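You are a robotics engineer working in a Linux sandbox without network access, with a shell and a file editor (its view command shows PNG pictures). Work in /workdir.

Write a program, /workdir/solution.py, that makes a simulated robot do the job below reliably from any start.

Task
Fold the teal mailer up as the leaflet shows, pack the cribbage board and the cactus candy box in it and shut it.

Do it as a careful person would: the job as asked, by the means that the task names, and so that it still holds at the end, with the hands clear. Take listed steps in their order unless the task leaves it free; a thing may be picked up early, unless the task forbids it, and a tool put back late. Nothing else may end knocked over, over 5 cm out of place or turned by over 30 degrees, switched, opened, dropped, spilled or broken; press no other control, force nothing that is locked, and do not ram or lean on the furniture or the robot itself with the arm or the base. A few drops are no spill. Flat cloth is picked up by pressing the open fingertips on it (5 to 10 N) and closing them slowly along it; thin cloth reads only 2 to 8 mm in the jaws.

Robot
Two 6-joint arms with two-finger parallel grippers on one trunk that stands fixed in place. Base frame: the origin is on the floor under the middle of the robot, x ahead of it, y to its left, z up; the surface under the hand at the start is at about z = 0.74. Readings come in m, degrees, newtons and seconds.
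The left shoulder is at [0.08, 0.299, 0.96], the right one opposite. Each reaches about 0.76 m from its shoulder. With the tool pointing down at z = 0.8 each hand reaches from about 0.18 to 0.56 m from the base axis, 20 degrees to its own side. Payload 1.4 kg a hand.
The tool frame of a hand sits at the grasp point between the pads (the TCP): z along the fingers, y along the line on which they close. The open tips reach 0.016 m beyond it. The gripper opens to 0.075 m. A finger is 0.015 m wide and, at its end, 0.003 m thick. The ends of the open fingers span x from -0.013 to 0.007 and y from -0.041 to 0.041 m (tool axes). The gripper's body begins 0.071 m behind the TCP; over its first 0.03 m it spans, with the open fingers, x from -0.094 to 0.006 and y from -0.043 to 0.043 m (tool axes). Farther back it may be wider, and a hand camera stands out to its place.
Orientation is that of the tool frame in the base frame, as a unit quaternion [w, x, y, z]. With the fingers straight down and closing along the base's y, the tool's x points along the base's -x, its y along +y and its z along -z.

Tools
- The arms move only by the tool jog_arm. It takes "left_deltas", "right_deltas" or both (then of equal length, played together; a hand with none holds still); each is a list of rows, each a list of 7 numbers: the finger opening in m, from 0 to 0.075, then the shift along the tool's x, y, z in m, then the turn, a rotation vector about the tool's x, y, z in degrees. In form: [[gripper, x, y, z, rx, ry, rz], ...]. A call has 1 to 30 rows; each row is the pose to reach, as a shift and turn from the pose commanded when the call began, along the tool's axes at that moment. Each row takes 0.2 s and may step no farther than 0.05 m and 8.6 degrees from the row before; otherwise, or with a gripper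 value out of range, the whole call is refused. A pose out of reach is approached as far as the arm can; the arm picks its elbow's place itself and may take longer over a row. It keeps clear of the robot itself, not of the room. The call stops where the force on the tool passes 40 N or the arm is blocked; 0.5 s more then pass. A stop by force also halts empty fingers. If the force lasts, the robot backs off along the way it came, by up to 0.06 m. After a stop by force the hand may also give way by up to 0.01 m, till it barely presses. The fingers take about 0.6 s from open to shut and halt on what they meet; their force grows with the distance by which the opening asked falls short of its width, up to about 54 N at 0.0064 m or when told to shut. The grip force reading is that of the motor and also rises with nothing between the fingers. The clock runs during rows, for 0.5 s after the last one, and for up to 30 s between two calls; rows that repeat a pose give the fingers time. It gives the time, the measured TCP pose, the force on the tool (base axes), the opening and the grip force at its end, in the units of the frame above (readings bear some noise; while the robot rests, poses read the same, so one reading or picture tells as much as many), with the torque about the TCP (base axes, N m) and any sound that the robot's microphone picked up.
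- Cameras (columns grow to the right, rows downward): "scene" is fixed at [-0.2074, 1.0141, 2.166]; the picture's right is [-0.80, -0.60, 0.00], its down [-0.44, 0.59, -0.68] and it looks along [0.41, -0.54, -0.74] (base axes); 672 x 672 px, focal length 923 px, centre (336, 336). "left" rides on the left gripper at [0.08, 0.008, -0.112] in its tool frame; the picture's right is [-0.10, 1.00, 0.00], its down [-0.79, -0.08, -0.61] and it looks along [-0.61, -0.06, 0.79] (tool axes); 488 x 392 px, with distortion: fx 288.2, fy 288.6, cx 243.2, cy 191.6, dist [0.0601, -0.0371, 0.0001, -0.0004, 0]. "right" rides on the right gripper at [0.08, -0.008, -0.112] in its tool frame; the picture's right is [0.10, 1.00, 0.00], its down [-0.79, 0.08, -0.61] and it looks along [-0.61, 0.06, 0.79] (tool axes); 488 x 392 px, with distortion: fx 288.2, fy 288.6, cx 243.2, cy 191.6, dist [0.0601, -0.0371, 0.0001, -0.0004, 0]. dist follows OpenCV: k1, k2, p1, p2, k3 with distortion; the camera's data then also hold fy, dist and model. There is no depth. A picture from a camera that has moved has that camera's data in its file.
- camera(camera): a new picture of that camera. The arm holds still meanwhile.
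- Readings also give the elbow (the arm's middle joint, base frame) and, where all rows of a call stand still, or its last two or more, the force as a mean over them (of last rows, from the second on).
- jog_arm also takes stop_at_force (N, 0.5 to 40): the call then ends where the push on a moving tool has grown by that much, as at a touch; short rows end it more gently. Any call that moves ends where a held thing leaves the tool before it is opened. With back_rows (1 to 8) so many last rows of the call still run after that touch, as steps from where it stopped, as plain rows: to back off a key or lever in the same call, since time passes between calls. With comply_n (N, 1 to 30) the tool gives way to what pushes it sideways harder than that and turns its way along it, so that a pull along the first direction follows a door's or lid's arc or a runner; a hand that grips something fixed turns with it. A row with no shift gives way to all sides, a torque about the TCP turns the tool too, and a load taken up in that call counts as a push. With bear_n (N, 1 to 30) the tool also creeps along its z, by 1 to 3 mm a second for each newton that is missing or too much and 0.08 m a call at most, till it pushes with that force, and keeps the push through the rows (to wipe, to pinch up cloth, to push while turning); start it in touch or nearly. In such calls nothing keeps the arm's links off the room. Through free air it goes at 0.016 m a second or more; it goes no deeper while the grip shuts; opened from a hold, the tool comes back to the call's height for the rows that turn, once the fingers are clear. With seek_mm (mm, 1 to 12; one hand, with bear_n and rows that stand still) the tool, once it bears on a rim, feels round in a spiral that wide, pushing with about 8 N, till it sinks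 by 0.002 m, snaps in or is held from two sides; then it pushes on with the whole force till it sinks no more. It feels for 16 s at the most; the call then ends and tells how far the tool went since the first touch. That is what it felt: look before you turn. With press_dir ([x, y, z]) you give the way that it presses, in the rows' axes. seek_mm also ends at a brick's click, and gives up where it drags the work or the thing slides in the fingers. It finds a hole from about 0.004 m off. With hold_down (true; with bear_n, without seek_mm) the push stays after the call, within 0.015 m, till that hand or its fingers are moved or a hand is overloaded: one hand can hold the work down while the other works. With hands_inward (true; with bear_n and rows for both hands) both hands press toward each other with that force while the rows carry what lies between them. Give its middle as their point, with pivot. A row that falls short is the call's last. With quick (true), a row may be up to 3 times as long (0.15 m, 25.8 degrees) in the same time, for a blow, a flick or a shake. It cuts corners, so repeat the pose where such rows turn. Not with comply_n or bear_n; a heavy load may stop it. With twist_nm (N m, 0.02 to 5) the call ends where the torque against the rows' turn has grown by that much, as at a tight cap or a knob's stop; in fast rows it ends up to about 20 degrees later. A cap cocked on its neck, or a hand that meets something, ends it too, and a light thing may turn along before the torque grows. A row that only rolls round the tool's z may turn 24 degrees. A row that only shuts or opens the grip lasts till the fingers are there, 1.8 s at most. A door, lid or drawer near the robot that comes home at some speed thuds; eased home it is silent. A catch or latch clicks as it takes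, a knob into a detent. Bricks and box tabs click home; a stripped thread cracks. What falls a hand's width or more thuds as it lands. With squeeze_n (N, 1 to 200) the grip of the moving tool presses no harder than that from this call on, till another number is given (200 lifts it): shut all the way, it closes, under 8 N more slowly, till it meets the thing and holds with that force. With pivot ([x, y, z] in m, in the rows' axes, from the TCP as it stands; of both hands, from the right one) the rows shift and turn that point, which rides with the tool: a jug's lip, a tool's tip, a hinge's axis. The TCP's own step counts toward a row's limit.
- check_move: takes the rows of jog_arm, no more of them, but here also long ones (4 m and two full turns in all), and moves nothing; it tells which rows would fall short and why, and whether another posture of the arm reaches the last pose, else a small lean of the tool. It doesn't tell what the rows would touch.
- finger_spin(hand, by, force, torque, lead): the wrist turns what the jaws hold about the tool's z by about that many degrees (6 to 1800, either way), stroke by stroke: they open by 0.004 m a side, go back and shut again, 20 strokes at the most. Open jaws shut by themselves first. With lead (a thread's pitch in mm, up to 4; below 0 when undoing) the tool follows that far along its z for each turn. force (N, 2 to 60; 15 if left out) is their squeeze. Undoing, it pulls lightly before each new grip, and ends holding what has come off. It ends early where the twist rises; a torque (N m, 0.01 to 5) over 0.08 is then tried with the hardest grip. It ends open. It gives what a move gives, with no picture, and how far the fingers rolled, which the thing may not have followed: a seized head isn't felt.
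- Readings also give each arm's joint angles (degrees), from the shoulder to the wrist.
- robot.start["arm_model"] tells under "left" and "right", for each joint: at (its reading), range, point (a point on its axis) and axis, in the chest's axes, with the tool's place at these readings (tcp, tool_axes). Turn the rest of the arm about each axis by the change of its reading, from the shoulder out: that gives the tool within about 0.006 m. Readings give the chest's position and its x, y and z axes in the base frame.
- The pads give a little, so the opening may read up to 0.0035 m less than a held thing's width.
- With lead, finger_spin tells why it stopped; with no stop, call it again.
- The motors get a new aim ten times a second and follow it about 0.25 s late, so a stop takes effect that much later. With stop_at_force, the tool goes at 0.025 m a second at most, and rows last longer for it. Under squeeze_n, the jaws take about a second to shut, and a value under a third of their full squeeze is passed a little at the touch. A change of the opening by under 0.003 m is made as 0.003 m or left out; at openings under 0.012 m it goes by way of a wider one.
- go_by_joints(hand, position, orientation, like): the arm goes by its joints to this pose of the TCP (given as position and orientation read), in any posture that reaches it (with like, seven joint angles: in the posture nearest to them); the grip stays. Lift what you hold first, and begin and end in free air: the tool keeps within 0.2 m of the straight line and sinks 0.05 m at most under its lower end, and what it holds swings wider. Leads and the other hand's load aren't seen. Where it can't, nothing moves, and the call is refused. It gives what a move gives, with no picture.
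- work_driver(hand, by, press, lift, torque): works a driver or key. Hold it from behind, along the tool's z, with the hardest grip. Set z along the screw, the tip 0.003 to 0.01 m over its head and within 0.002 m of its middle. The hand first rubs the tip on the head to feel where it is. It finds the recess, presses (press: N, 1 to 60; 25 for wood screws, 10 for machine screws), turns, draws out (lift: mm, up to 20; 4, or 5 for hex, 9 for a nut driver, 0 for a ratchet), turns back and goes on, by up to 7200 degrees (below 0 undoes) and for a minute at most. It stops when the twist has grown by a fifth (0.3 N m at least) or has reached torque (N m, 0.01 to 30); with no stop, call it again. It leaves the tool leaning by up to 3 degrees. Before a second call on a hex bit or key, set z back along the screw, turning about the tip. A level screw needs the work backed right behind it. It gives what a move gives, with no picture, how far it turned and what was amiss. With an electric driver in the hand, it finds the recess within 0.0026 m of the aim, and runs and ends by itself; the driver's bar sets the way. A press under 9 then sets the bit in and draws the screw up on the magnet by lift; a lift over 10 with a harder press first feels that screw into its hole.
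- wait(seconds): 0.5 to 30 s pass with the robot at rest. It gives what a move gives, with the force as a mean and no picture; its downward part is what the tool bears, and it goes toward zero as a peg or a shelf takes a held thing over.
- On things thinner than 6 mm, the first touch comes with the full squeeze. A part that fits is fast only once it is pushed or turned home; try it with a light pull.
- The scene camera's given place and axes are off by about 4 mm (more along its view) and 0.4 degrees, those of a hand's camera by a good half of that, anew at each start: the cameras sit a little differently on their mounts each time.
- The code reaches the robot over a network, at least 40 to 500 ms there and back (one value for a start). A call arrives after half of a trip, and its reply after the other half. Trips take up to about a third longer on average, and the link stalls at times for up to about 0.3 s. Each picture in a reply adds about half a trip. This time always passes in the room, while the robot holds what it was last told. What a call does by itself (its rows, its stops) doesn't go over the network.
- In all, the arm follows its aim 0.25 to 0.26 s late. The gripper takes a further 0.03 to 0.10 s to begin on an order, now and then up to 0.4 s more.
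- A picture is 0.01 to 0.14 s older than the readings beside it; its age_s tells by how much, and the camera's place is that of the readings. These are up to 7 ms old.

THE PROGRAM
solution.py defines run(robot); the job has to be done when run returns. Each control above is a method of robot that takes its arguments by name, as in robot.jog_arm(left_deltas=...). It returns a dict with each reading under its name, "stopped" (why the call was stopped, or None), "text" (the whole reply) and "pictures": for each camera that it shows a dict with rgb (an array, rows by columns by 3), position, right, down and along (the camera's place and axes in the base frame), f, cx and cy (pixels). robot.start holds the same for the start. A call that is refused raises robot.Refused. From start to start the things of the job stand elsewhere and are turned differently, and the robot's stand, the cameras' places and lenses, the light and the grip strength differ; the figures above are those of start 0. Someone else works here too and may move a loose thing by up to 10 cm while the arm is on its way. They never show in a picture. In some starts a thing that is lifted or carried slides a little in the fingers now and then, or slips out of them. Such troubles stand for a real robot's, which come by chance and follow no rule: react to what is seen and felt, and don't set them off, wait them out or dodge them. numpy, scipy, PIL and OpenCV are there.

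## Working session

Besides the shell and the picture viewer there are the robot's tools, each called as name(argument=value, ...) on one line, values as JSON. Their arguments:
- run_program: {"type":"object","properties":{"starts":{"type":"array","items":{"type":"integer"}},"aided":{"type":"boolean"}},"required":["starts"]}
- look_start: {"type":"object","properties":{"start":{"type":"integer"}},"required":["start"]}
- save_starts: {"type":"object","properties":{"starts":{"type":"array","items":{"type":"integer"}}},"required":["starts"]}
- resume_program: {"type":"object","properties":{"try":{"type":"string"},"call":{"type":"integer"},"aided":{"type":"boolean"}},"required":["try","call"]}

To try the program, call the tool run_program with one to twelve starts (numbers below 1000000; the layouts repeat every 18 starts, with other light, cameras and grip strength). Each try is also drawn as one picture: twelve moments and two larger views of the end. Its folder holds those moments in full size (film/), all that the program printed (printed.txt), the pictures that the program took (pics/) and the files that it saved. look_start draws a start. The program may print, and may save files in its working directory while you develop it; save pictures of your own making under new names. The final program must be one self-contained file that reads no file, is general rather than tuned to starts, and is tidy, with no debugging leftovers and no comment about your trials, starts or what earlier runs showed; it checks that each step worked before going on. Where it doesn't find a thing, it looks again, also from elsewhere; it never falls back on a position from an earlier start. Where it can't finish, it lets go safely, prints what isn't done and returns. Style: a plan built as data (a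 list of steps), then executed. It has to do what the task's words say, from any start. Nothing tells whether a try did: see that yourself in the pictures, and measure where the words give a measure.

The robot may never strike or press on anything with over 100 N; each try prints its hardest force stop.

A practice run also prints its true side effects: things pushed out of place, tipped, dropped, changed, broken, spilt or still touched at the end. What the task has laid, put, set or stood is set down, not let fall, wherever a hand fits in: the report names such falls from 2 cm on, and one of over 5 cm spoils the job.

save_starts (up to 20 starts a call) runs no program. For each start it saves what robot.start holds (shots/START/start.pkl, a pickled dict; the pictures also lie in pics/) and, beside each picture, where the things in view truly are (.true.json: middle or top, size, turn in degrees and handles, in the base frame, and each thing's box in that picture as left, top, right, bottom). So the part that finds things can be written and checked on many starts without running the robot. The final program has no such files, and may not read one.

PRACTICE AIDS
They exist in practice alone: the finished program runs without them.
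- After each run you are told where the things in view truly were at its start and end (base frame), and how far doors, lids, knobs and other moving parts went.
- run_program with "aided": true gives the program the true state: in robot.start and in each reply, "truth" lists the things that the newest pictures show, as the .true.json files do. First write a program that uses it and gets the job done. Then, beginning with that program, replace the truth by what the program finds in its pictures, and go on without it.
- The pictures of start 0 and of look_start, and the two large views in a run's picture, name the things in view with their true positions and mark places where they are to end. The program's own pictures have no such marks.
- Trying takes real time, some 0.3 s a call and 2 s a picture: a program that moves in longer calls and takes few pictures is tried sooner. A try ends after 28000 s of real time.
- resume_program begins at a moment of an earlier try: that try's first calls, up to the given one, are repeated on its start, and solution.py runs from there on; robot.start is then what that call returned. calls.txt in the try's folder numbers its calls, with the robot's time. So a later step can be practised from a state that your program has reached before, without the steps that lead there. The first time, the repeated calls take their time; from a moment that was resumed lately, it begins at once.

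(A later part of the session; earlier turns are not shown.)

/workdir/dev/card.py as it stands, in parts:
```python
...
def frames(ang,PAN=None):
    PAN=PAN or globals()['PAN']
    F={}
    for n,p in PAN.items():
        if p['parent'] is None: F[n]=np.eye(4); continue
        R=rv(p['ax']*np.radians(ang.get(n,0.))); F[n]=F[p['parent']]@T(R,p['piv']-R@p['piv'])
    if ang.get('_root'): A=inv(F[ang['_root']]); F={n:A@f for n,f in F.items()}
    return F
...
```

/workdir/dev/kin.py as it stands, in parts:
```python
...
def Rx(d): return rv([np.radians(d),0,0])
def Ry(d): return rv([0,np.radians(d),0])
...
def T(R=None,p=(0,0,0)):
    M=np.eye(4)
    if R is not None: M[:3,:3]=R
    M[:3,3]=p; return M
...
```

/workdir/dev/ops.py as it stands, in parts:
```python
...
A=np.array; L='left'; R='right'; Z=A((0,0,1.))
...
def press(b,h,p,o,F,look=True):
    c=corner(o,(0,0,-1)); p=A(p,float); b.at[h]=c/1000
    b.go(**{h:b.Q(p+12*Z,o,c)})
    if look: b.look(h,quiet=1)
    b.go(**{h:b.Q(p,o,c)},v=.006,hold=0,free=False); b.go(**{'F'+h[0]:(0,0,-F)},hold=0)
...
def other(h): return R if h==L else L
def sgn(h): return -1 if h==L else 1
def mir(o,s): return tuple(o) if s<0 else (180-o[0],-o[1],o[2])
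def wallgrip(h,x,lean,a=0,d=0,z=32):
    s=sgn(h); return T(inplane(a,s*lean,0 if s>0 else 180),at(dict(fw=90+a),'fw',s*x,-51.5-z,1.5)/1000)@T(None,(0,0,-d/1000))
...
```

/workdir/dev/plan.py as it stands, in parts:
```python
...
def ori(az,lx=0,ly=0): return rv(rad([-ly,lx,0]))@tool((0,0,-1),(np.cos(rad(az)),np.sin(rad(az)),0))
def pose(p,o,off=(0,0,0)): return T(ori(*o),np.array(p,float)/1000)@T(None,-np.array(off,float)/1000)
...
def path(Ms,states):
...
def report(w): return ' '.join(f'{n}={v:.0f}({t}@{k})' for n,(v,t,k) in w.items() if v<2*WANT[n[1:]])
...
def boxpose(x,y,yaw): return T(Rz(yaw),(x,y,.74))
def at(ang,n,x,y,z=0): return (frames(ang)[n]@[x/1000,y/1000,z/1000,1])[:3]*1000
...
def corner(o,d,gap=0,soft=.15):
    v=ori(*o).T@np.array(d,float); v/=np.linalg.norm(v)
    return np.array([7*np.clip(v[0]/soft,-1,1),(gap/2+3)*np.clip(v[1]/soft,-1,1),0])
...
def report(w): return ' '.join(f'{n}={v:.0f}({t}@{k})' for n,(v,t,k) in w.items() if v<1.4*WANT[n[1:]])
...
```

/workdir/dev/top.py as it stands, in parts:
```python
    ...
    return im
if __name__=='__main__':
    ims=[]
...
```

```bash
cd /workdir; head -24 runs/072_start11/printed.txt | cut -c1-200; ls runs/072_start11/film; tail -3 runs/072_start11/calls.txt; python3 - <<'E'
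import cv2,numpy as np,glob
f=sorted(glob.glob('runs/072_start11/film/*.png'))
a=[cv2.imread(n) for n in f[-2:]]; print([x.shape for x in a])
a=[cv2.resize(x,None,fx=600/x.shape[0],fy=600/x.shape[0]) for x in a]
cv2.imwrite('pics/m.png',np.hstack(a))
E
```

```text
resume k2 363.6 363.7
   warn rarm=7(tf)
light |r[84.5 -2.3 21.7] e[0.5 0.7 1.7] F[1 0 0] g8.7/24 |M[-3 26 2] 1 t0 bw=91 fw=84 rfe=90 riw=110 row=90 rwt=70
      70.1 110.0
drag |r[83.8 -0.4 14.8] e[-0.7 2.6 2.8] F[2 0 1] g9.8/1 |M[-2 27 1] 2 t0 riw=102 rwt=78
      78.5 101.8
free |r[88.3 -3.8 80.3] e[3.8 -0.7 -6.7] F[-1 1 -1] g25.8/0 |M[-2 27 2] 2 t0 
      78.4 100.8
   ! {'heard': 'click'}
press |r[79.7 -3.4 65.2] e[-1.1 -3.4 -2.8] F[-0 0 11] |M[-2 27 1] 2 t0 fw=88 riw=92 rwt=87
      87.0 92.3
off |r[83.7 -1.1 96.6] e[-0.1 -1.1 -3.4] F[1 -1 0] |M[-2 27 1] 2 t0 
      87.2 92.2
locked True
ckpt o t 381.2
  look27 r 118/274 chi20 [3.3 -5.5 -1.6] 
at |r[45.6 -51.1 32.7] e[-0.4 1.3 -0.8] F[1 -1 1] g30.0/0 |M[-2 27 2] 2 t0 
grasp |r[42.8 -50.4 33.8] e[-3.2 2.0 0.3] F[-1 -1 -0] g2.5/53 |M[-3 25 2] -0 t0 lbe=2
moved |r[44.3 -47.6 35.5] e[-1.7 3.9 2.0] F[0 -0 -0] g2.2/53 |M[-2 3 2] 1 t1 
  look28 r 77/114 chi5 [4.0 -4.5 -0.1] 
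  box est [363.6 54.7 740.0] -91.2 true [0.362, 0.053, 0.742] -90.0
carried |r[50.1 -58.8 32.7] e[0.2 -3.3 -0.8] F[1 -2 7] g2.2/53 |M[2 -10 1] 1 t0 fw=91
  look29 l 36/56 chi10 [-2.0 11.5 -0.7] 
behind |l[-110.0 74.2 27.1] e[6.1 2.0 4.0] F[-0 1 -0] |M[2 -10 1] 1 t0 rbe=89
00_364s.png
01_384s.png
02_384s.png
03_405s.png
04_427s.png
05_450s.png
06_450s.png
07_451s.png
08_476s.png
09_489s.png
10_489s.png
11_489s.png
273 487.2 s jog_arm
274 488.7 s jog_arm
275 488.8 s camera
[(400, 640, 3), (400, 640, 3)]
```

View /workdir/pics/m.png

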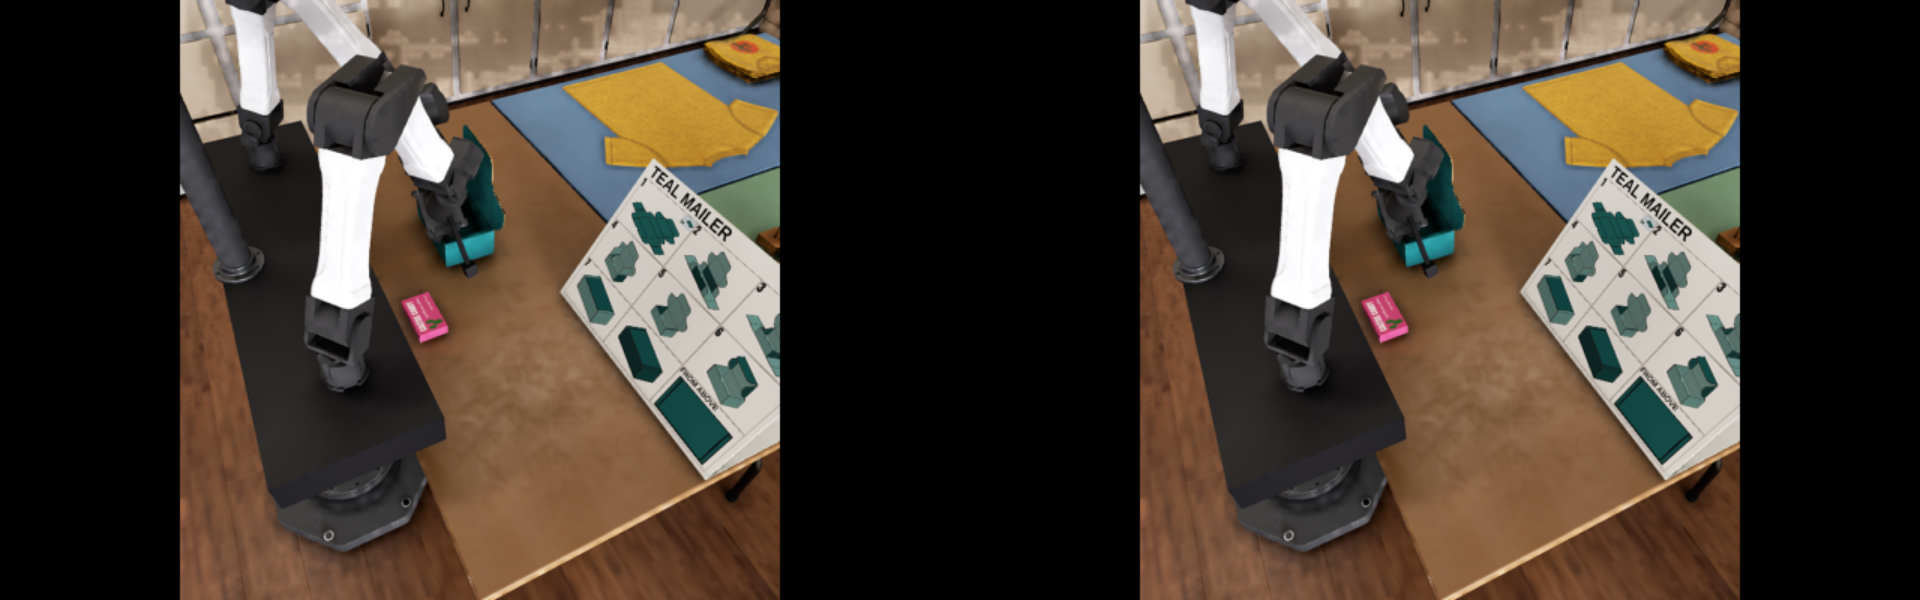

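```bash
cd /workdir
cd dev; cat > p_wing.py <<'E'
from plan import *
import ops,sys
base=dict(fw=90,bw=90,rfe=90,rbe=90,lfe=90,lbe=90,row=90,rwt=87,riw=93,low=90,lwt=87,liw=93)
def opt(make,x0,sd,n=200,reg=.02,seed=0):
    rng=np.random.default_rng(seed); x0=A(x0,float); sd=A(sd,float)
    f=lambda x:path([boxpose(x[0]/1000,x[1]/1000,x[2])],make(x[3:]))
    cost=lambda x:f(x)[0]+reg*(((x-x0)/sd)**2).sum(); x=x0.copy(); c=cost(x); s=.6
    for i in range(n):
        y=x+s*sd*rng.normal(size=len(x))*(rng.random(len(x))<.4); d=cost(y)
        if d<c: x,c=y,d; s=min(1,s*1.4)
        else: s=max(.1,s*.96)
    x=np.round(x); c,w=f(x); print(x.astype(int).tolist(),round(c,2),report(w),flush=True)
def wing(h):
    s=ops.sgn(h); g=ops.other(h); n=h[0]+'lw'
    def make(x):
        st=[]
        for th,l in((-15,0),(30,12),(70,10),(110,0),(142,-3)):
            ang=dict(base,l=l,**{n:th}); t=(th+15)/157
            if h=='left': ang['rlw']=84
            o=ops.mir(x[:3]*(1-t)+x[3:6]*t,s); nz=frames(ang)[n][:3,2]
            st.append((ang,{h:(pose(at(ang,n,s*(77.3+36),114.6+58),o,corner(o,nz)),0,2*nz),g:(ops.wallgrip(g,46,38),3,(0,0,-5))}))
        return st
    return make
def flap(h,flip):
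    s=ops.sgn(h); g=ops.other(h)
    def make(x):
        st=[]
        for ph in(0,40,80,112):
            ang=dict(base,tf=ph,rlw=84,llw=84); G=T(Rx(ph)@Ry(s*x[0])@ori((180 if s<0 else 0)+flip),at(ang,'tf',s*x[1],214+x[2],1.5)/1000)
            st.append((ang,{h:(G,3,(0,0,0)),g:(ops.wallgrip(g,46,38),3,(0,0,-5))}))
        return st
    return make
if __name__=='__main__':
    k=sys.argv[1]
    if k=='w':
        for h,y in(('left',50),('right',20)):
            for az in(180,250): print(h,end=' '); opt(wing(h),[370,y,-90,az,-45,5,az,-45,-20],[15,40,12,30,10,10,30,10,10],120)
    else:
        for h,y,yaw in(('left',-30,-80),('right',80,-100)):
            for flip in(0,180): print(h,flip,end=' '); opt(flap(h,flip),[380,y,yaw,55,55,32],[20,40,15,12,1,3],120)
E
(OMP_NUM_THREADS=1 timeout 500 python3 p_wing.py w > /tmp/w.txt &  OMP_NUM_THREADS=1 timeout 500 python3 p_wing.py f > /tmp/f.txt; wait); cat /tmp/w.txt /tmp/f.txt
```

```text
left [339, 79, -105, 180, -50, 0, 186, -50, -12] 62.51 lcard=4(f+0/llw@0) ljoint=11(J6@1) rcard=-0(rail/rlw@1) rarm=18(tf@1)
left [348, 37, -111, 267, -67, -21, 250, -55, -24] 61.38 lcard=12(f-0/llw@0) rcard=-0(rail/rlw@1) rarm=20(tf@1)
right [347, -88, -81, 192, -70, -10, 205, -29, -29] 60.08 rcard=6(f+1/rlw@0) rjoint=10(J6@0) lcard=-0(f-0/fw@0) larm=11(tf@1) hands=31(hL-aR@4)
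right [332, -62, -69, 211, -69, -18, 264, -50, -32] 59.61 rcard=8(f+0/rlw@0) rstand=27(@0) lcard=-0(f-0/fw@0) larm=25(tf@1)
left 0 [374, 26, -60, 50, 54, 34] 126.81 lcard=-2(f-1/llw@3) ljoint=-421(J3@3) lshelf=-42(@3) larm=15(table@3) rcard=-0(f+0/fw@0) rarm=11(tf@1)
left 180 [425, 54, -89, 87, 59, 35] 71.06 lcard=-3(f+0/llw@3) ljoint=-23(J4@3) rcard=-0(f+0/fw@0) rarm=-1(tf@1)
right 0 [392, 215, -99, 39, 60, 50] 63.29 rcard=7(f+0/rlw@3) rjoint=-88(J4@3) rshelf=6(@3) rarm=11(table@3) lcard=-0(f-0/fw@0) ljoint=6(J6@0)
right 180 [401, 181, -69, 67, 57, 30] 66.58 rcard=-2(f-1/rlw@3) rjoint=6(J6@0) rstand=25(@0) lcard=-0(f-0/fw@0) larm=-5(tf@1)
```

```bash
cd /workdir; ls; ls dev; cat solution.py; wc -l dev/*.py
```

```text
ck
dev
pics
runs
shots
solution.py
start0
__pycache__
bot2.py
bot3.py
card.py
crop.py
dry.py
est.py
hand.py
kin.py
lib.py
mont.py
ops.py
p_ear.py
p_wing.py
plan.py
t1.py
tips.py
top.py
vis0.py
import sys; sys.path.insert(0,'/workdir/dev')
from ops import *
@guarded
def run(robot):
    b=Bot3.load(robot,'k2'); Q=b.Q
    D=T(None,(.02,0,0)); b.go(left=D@b.des[L],right=D@b.des[R],v=.01); b.w.x[48]+=.02
    print('locked',side_lock(b,R)); b.ckpt('o')
    hold_front(b,R,46,38,b.M); unear(b,L); carry(b,R,boxpose(.38,.05,-92))
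    ear(b,L,1); carry(b,R,boxpose(.38,.05,-100)); ear(b,L,-1); carry(b,R,boxpose(.38,.03,-95)); b.cam('scene'); b.ckpt('p')
    flap_under(b,L); flap_up(b,L); side_roll(b,L); print('locked',side_lock(b,L)); b.cam('scene'); b.ckpt('q')
   78 dev/bot2.py
  161 dev/bot3.py
  102 dev/card.py
    8 dev/crop.py
   42 dev/dry.py
  151 dev/est.py
   23 dev/hand.py
   57 dev/kin.py
   77 dev/lib.py
   20 dev/mont.py
  209 dev/ops.py
   19 dev/p_ear.py
   40 dev/p_wing.py
  117 dev/plan.py
    7 dev/t1.py
   24 dev/tips.py
   14 dev/top.py
   17 dev/vis0.py
 1166 total
```

```bash
cd /workdir; cat dev/lib.py dev/bot3.py
```

```text
import numpy as np, json, pickle
from kin import *
np.set_printoptions(precision=4,suppress=True,linewidth=200)
H=('left','right')
def reading(r,h): return T(q2R(r[h+'_orientation']),r[h+'_position'])
def interp(A,B,t):
    return T(rv(logR(B[:3,:3]@A[:3,:3].T)*t)@A[:3,:3],A[:3,3]*(1-t)+B[:3,3]*t)
def dist(A,B): return np.linalg.norm(A[:3,3]-B[:3,3]),np.degrees(np.linalg.norm(logR(B[:3,:3]@A[:3,:3].T)))
class Bot:
    def __init__(s,robot):
        s.r=robot; s.last=robot.start
        s.cmd={h:reading(s.last,h) for h in H}; s.grip={h:0.075 for h in H}
        s.arm={h:Arm(pickle.load(open('/workdir/shots/0/start.pkl','rb')),h) for h in H}
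        s.truth={}; s.log=[]
    def rec(s,kind,**k):
        s.log.append(dict(kind=kind,cmd={h:s.cmd[h].copy() for h in H},r={a:b for a,b in s.last.items() if a not in('pictures','text','arm_model')},**k))
    def save(s): pickle.dump(s.log,open('log.pkl','wb'))
    def pose(s,h): return reading(s.last,h)
    def q(s,h): return np.radians(np.array(s.last[h+'_joint angles'])[IDX])
    def move(s,left=None,right=None,gl=None,gr=None,v=0.03,w=6,hold=0,**kw):
        way={h:([p] if isinstance(p,np.ndarray) else list(p)) for h,p in (('left',left),('right',right)) if p is not None}
        gs={}
        for h,g in (('left',gl),('right',gr)):
            if g is not None:
                gs[h]=list(np.atleast_1d(g)); s.grip[h]=gs[h][-1]; way.setdefault(h,[s.cmd[h]])
        n=max(len(p) for p in way.values())
        for h in way: way[h]=[s.cmd[h]]+way[h]+[way[h][-1]]*(n-len(way[h]))
        rows={h:[] for h in way}; gap={h:[] for h in way}
        for i in range(n):
            k=max(1,int(np.ceil(max(max(d[0]/v,d[1]/w) for d in (dist(way[h][i],way[h][i+1]) for h in way))-1e-6)))
            for h in way: rows[h]+=[interp(way[h][i],way[h][i+1],(j+1)/k) for j in range(k)]; gap[h]+=[gs[h][min(i,len(gs[h])-1)] if h in gs else s.grip[h]]*k
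        for h in way: rows[h]+=[rows[h][-1]]*hold; gap[h]+=gap[h][-1:]*hold
        N=len(rows[h])
        nxt=0
        while nxt<N:
            a=nxt; nxt+=30; args={}
            for h in way:
                Ci=inv(s.cmd[h]); out=[]
                for P,g in zip(rows[h][a:a+30],gap[h][a:a+30]):
                    D=Ci@P; out.append([float(g),*map(float,D[:3,3]),*map(float,np.degrees(logR(D[:3,:3])))])
                args[h+'_deltas']=out
            r=s.r.jog_arm(**args,**kw); s.last=r
            for h in way: s.cmd[h]=rows[h][a:a+30][-1]
            extra={k:x for k,x in r.items() if not k.startswith(('left_','right_','chest')) and k not in('text','time','truth','pictures','stopped') and 'joints allow' not in k and 'stops so far' not in k}
            if 'heard' in r: s.heard=getattr(s,'heard','')+r['heard']
            if extra and not (r['stopped'] and 'held thing' in r['text'] and len(extra)==1): print('   !',str(extra)[:230])
            if r['stopped'] and 'held thing' in r['text']:
                import re
                for h in way: s.cmd[h]=s.pose(h)
                nxt=min(N-1,a+int(re.search(r'stopped in row (\d+)',r['text']).group(1))); s.rec('move')
                k=int(max(max(d[0]/.04,d[1]/7) for d in (dist(s.cmd[h],rows[h][nxt]) for h in way)))
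                for h in way: rows[h][nxt:nxt]=[interp(s.cmd[h],rows[h][nxt],(j+1)/(k+1)) for j in range(k)]; gap[h][nxt:nxt]=[gap[h][nxt]]*k
                N+=k; continue
            if r['stopped'] or any('out of reach' in k for k in r):
                for h in way: s.cmd[h]=s.pose(h)
                s.rec('stop'); break
            s.rec('move')
        return r
    def goj(s,h,G):
        q,e=s.arm[h].ik(G)
        like=np.degrees(np.insert(q,2,0)).tolist()
        s.last=s.r.go_by_joints(hand=h,position=G[:3,3].tolist(),orientation=R2q(G[:3,:3]),like=like); s.cmd[h]=G
        return s.last
    def cam(s,c):
        r=s.r.camera(camera=c)
        for t in r.get('truth',[]): s.truth[t['name'].replace('teal mailer ','')]=t
        s.rec('cam',cam=c,pic=r['pictures'][c]); return r['pictures'][c]
    def show(s,tag,hs=H):
        for h in hs:
            P=s.pose(h); C=s.cmd[h]
            Mi=inv(getattr(s,'M',np.eye(4))); tip=lambda A:(Mi@A@[0,0,.016,1])[:3]*1000
            print(tag,h[0],'tip',tip(P).round(1),'err',(tip(P)-tip(C)).round(1),'F',(Mi[:3,:3]@s.last[h+'_wrist_force']).round(1),'gap',s.last[h+'_finger_gap'])
    def tr(s):
        T_={t['name'].replace('teal mailer ',''):t for t in s.last.get('truth',[])}
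        s.truth.update(T_)
        m=T_.get('teal mailer',{})
        print('   T',m.get('centre'),m.get('yaw'),m.get('tilt'),' '.join(f"{''.join(w[0] for w in n.split())}={t['now']:.0f}" for n,t in sorted(T_.items()) if 'now' in t and abs(t['now'])>0.7))
from lib import *
from est import *
from card import truthM, short
import warnings, os, glob; warnings.simplefilter('ignore')
KJ=np.array([80,80,80,10,10,10.]); DB=np.radians([.2,.6,.6,.5,.5,.4])
def fmt(v,k=1): return '['+' '.join(f'{a:.{k}f}' for a in v)+']'
class Abort(Exception): pass
class Bot3(Bot):
    def __init__(s,robot):
        super().__init__(robot); s.w=World(s.arm); w=s.w
        M=truthM(robot.start['truth']); w.x[48:51]=M[:3,3]; w.x[53]=np.arctan2(M[1,0],M[0,0]); s.M0=M
        s.qd={h:s.qr(h) for h in H}; s.des={h:s.tip(h) for h in H}; s.dirn={h:np.zeros(6) for h in H}; s.F={h:np.zeros(3) for h in H}
        s.at={h:np.zeros(3) for h in H}; s.ang={}; s.bias={h:np.zeros(6) for h in H}; s.npic=0; s.seen={}
        for h in H: w.see_tips(h,robot.start['pictures'][h],inv(s.pose(h)@TIP)@campose(robot.start['pictures'][h]))
    def ckpt(s,name):
        d={k:v for k,v in s.__dict__.items() if k not in('r','log','last')}; d['last']={k:v for k,v in s.last.items() if k!='pictures'}
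        os.makedirs('/workdir/ck',exist_ok=True); pickle.dump(d,open(f"/workdir/ck/{name}.pkl",'wb')); print('ckpt',name,'t',s.last['time'])
    @classmethod
    def load(c,robot,name):
        s=c.__new__(c); s.__dict__.update(pickle.load(open(f"/workdir/ck/{name}.pkl",'rb'))); s.r=robot; s.log=[]; s.__dict__.setdefault('bias',{h:np.zeros(6) for h in H})
        s.M0=s.M; s.shown={}; print('resume',name,s.last['time'],robot.start.get('time')); return s
    @property
    def M(s): return s.w.box()
    def qr(s,h): return s.arm[h].ik(s.pose(h),s.q(h))[0]
    def tip(s,h): return s.w.tip(h,s.qr(h))
    def P(s,p,z,x,off=(0,0,0)): return s.M@T(tool(z,x),np.array(p,float)/1000)@T(None,-np.array(off,float)/1000)
    def note(s,tr):
        for t in tr:
            if 'now' in t: s.ang[short(t['name'])]=t['now']
            s.seen[t['name']]=t
    def look(s,h,cheat=True,quiet=False):
        d=s.cam(h); s.note(s.truth.values()); s.truth={}; w=s.w
        if cheat:
            for n,a in s.ang.items():
                if abs(a)>.7 or abs(w.angles()[n])>.7: w.set_angle(n,a,1)
        s.npic+=1; s.log[-1]['ang']=dict(s.ang); s.log[-1]['w']=(w.x.copy(),w.P.copy())
        if h=='scene': return w.fit(h,d,None,campose(d),draw=f'fit{s.npic:03d}.png')
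        m=inv(s.pose(h)@TIP)@campose(d); q=s.qr(h)
        if s.last[h+'_finger_gap']>.0745 and len(w.shift[h])<4: w.see_tips(h,d,m)
        w.moved(h,q); A=inv(s.M)@s.tip(h); i=w.fit(h,d,q,w.mount(h,m),draw=f'fit{s.npic:03d}.png'); B=inv(s.M)@s.tip(h)
        if not quiet or not i['ok']: print(f"  look{s.npic} {h[0]} {i['n']}/{i['of']} chi{i['chi']:.0f}",fmt((B-A)[:3,3]*1000),'' if i['ok'] else 'BAD')
        for k in H: s.des[k]=w.tip(k,s.qd[k])
        return i
    def go(s,left=None,right=None,gl=None,gr=None,Fl=None,Fr=None,v=.03,w=6,hold=1,ff=1.,free=True,Tl=None,Tr=None,**kw):
        way={h:([p] if isinstance(p,np.ndarray) else list(p)) for h,p in (('left',left),('right',right)) if p is not None}
        Fn={}
        for h,F in(('left',Fl),('right',Fr)):
            if F is not None: way.setdefault(h,[s.des[h]]); Fn[h]=np.array(F,float).reshape(-1,3)@s.M[:3,:3].T
        if not way: r=s.move(gl=gl,gr=gr,hold=hold,**kw); s.note(r.get('truth',[])); return r
        n=max(len(p) for p in way.values()); Fw={}
        for h in way:
            way[h]=[s.des[h]]+way[h]+[way[h][-1]]*(n-len(way[h])); f=list(Fn.get(h,[s.F[h]])); Fw[h]=[s.F[h]]+f+[f[-1]]*(n-len(f))
        rows={h:[] for h in way}; g=dict(left=gl,right=gr); gw={h:[s.grip[h]]+list(g[h])+[g[h][-1]]*n for h in way if np.ndim(g[h])}; gr_={h:[] for h in gw}
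        s.__dict__.setdefault('Tq',{h:np.zeros(3) for h in H}); T0=dict(s.Tq)
        for h,t in(('left',Tl),('right',Tr)):
            if t is not None: s.Tq[h]=s.M[:3,:3]@np.array(t,float)
        for i in range(n):
            k=max(1,int(np.ceil(max(max(d[0]/v,d[1]/w,np.linalg.norm(Fw[h][i+1]-Fw[h][i])/2.5) for h in way for d in [dist(way[h][i],way[h][i+1])])-1e-6)))
            for h in way: rows[h]+=[(interp(way[h][i],way[h][i+1],(j+1)/k),Fw[h][i]+(Fw[h][i+1]-Fw[h][i])*(j+1)/k) for j in range(k)]
            for h in gw: gr_[h]+=[gw[h][i]+(gw[h][i+1]-gw[h][i])*(j+1)/k for j in range(k)]
        out={}; g.update(gr_); gl,gr=g['left'],g['right']
        for h in way:
            q=s.qd[h]; o=[]; bad=0
            for j,(G,F) in enumerate(rows[h]):
                qn,e=s.w.ik(h,G,q); dq=qn-q; q=qn; bad=max(bad,e)
                s.dirn[h]=np.clip(s.dirn[h]+dq/np.radians(.15),-1,1)
                Mq,J,_=s.arm[h].fk(q,True); Jt=J[:3]+np.cross(J[3:].T,Mq[:3,:3]@(s.at[h]+[0,0,.016])).T
                o.append(s.arm[h].fk(q+s.bias[h]+ff*DB*s.dirn[h]+(Jt.T@F+J[3:].T@(T0[h]+(s.Tq[h]-T0[h])*min(1,(j+1)/3)))/KJ))
            if bad>1e-3: print('   IK fails',h,round(bad,3),np.degrees(q).round())
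            if bad>5e-3: raise Abort
            s.qd[h]=q; s.des[h]=G; s.F[h]=F; out[h]=o
        if s.__dict__.get('chk',1):
            import plan
            Mi=inv(s.M); worst={}; N=len(rows[h])
            for j in range(N-1,-1,-3):
                st={h:rows[h][j] if h in rows else (s.des[h],s.F[h]) for h in H}
                c=plan.check(s.M,s.ang,{h:(Mi@st[h][0],1000*(s.grip[h] if g[h] is None else g[h][j] if h in gw else g[h]),Mi[:3,:3]@st[h][1]) for h in H},{h:s.qd[h] for h in H})
                for n,v in c.items(): worst[n]=min(worst.get(n,v),v)
            wn=' '.join(f'{n}={v:.0f}({t})' for n,(v,t) in worst.items() if n[1:] in('joint','shelf','arm','ands','stand') and v<(5 if n[1:]=='joint' else 12))
            if wn and wn!=s.__dict__.get('wn'): print('   warn',wn)
            s.wn=wn
            if min(worst['lshelf'][0],worst['rshelf'][0])<8 or worst['hands'][0]<0: raise Abort
        r=s.move(**out,gl=gl,gr=gr,v=.048,w=8.4,hold=hold,**kw); s.note(r.get('truth',[]))
        if s.log[-1]['kind']=='stop':
            if not kw: s.show('STOP'); raise Abort
            for h in way: s.qd[h]=s.qr(h); s.des[h]=s.tip(h); s.F[h]=np.zeros(3)
        else:
            for h in way:
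                if not s.F[h].any() and free: s.bias[h]=np.clip(s.bias[h]+s.qd[h]-s.qr(h),-rad(3),rad(3))
        return r
    def show(s,tag,hs=H,off=(0,0,0)):
        Mi=inv(s.M); o=tag; off=np.r_[np.array(off)/1000,1]
        for h in hs:
            p=(Mi@s.tip(h)@off)[:3]*1000; d=(Mi@s.des[h]@off)[:3]*1000
            o+=f" |{h[0]}{fmt(p)} e{fmt(p-d)} F{fmt(Mi[:3,:3]@s.last[h+'_wrist_force'],0)}"
            if s.grip[h]>0 or s.last[h+'_finger_gap']>.001: o+=f" g{s.last[h+'_finger_gap']*1000:.1f}/{s.last[h+'_finger_force']:.0f}"
        T_={short(t['name']):t for t in s.last.get('truth',[])}
        m=T_.get('tm')
        if m:
            d=(inv(s.M0)@[*m['centre'],1])[:3]*1000; y=(m['yaw']-np.degrees(np.arctan2(s.M0[1,0],s.M0[0,0]))+270)%360-180 if 0 else (m['yaw']-np.degrees(np.arctan2(s.M0[1,0],s.M0[0,0]))+180)%360-180
            if np.abs(d[:2]).max()>3.9 or abs(y)>1.6 or m['tilt']: o+=f" |M{fmt(d,0)} {y:.0f} t{m['tilt']}"
        old=s.__dict__.setdefault('shown',{}); ch={n:t['now'] for n,t in sorted(T_.items()) if 'now' in t and abs(t['now']-old.get(n,0))>1.6}; old.update(ch)
        o+=' '+' '.join(f"{n}={v:.0f}" for n,v in ch.items())
        print(o)
def ori(az,lx=0,ly=0): return rv(rad([-ly,lx,0]))@tool((0,0,-1),(np.cos(rad(az)),np.sin(rad(az)),0))
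def pose(p,o,off=(0,0,0)): return T(ori(*o),np.array(p,float)/1000)@T(None,-np.array(off,float)/1000)
def boxpose(x,y,yaw): return T(Rz(yaw),(x,y,.74))
def at(ang,n,x,y,z=0): return (frames(ang)[n]@[x/1000,y/1000,z/1000,1])[:3]*1000
def Q(s,p,o,off=(0,0,0)): return s.M@pose(p,o,off)
Bot3.Q=Q
def where(s):
    M=s.M; t=s.seen.get('teal mailer',{}); print('  box est',fmt(M[:3,3]*1000),round(np.degrees(np.arctan2(M[1,0],M[0,0])),1),'true',t.get('centre'),t.get('yaw'))
Bot3.where=where
def cheat_box(s):
    t=s.seen['teal mailer']; w=s.w
    for i,v,sd in((48,t['centre'][0],.002),(49,t['centre'][1],.002),(53,rad(t['yaw']),rad(1))): w.reset(i,v,sd)
Bot3.cheat_box=cheat_box
def drag2(b,Mt,N=6,mu=.6,r=.135):
    M0=b.M; th=np.degrees(logR(Mt[:3,:3]@M0[:3,:3].T)[2]); u=M0[:3,:3]@[-r,0,0]
    loc={h:inv(M0)@np.r_[M0[:3,3]+s*u+[0,0,.003],1] for h,s in zip(H,(1,-1))}
    R={'left':ori(170),'right':ori(190)}
    G=lambda M,h,dz=0:T(R[h],(M@loc[h])[:3]+[0,0,dz])
    b.go(**{h:G(M0,h,.05) for h in H},gl=0,gr=0); b.look('left',quiet=True); b.look('right',quiet=True)
    b.go(**{h:G(M0,h,.004) for h in H}); b.go(**{h:G(M0,h) for h in H},Fl=(0,0,-N),Fr=(0,0,-N),v=.005)
    loc={h:inv(M0)@np.r_[b.tip(h)[:2,3],.743,1] for h in H}
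    for it in range(2):
        p={h:b.tip(h)[:3,3] for h in H}; a=loc['left']-loc['right']; c=p['left']-p['right']
        yaw=np.degrees(np.arctan2(c[1],c[0])-np.arctan2(a[1],a[0])); mid=(p['left']+p['right'])/2-Rz(yaw)@(loc['left']+loc['right'])[:3]/2
        M1=boxpose(mid[0],mid[1],yaw); d=dist(M1,Mt); print('  drag',fmt(mid*1000),round(yaw,1))
        if it: break
        n=max(1,int(d[1]/8)); Ms=[interp(M1,Mt,k/n) for k in range(n+1)]
        F={h:[] for h in H}
        for h in H:
            for A,B in zip(Ms,Ms[1:]):
                v=((B-A)@loc[h])[:3]; v[2]=0; v=v/max(np.linalg.norm(v),.003)*mu*N+[0,0,-N]; F[h].append(b.M[:3,:3].T@v)
        b.go(**{h:[G(M,h) for M in Ms] for h in H},Fl=[F['left'][0]]+F['left'],Fr=[F['right'][0]]+F['right'],v=.015); b.show('drag')
    cur={h:T(R[h],b.tip(h)[:3,3]) for h in H}
    b.go(**cur,Fl=(0,0,-N),Fr=(0,0,-N),hold=0); b.go(**{h:T(None,(0,0,.05))@cur[h] for h in H},Fl=(0,0,0),Fr=(0,0,0))
    w=b.w; w.x[48:50]=mid[:2]; w.x[53]=rad(yaw); w.loosen(15,8); b.look('left'); b.look('right'); b.where()
def corner(o,d,gap=0,soft=.15):
    """finger-end corner that leads along d (box frame), in tool mm"""
    v=ori(*o).T@np.array(d,float); v/=np.linalg.norm(v)
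    return np.array([7*np.clip(v[0]/soft,-1,1),(gap/2+3)*np.clip(v[1]/soft,-1,1),0])

def guarded(f):
    def run(robot):
        try: f(robot)
        except Abort: print('ABORT')
    return run
def home(h,z=.86): s=1 if h=='left' else -1; return T(ori(180),(.33,s*.33,z))
def travel(s,gl=None,gr=None,**goal):
    """joint-space path to each hand's goal"""
    way={}; Q1={}
    for h,G in goal.items():
        q,e=s.w.ik(h,G,s.arm[h].ik(G@inv(TIP))[0])
        if e>5e-3: print('   no IK',h,round(e,3),np.degrees(q).round()); raise Abort
        Q1[h]=q
    n=int(max(np.degrees(np.abs(Q1[h]-s.qd[h])).max() for h in goal)/15)+1
    for h in goal: way[h]=[s.w.tip(h,s.qd[h]+(Q1[h]-s.qd[h])*(i+1)/n) for i in range(n)]
    return s.go(**way,gl=gl,gr=gr,v=.04,w=8)
Bot3.travel=travel
```

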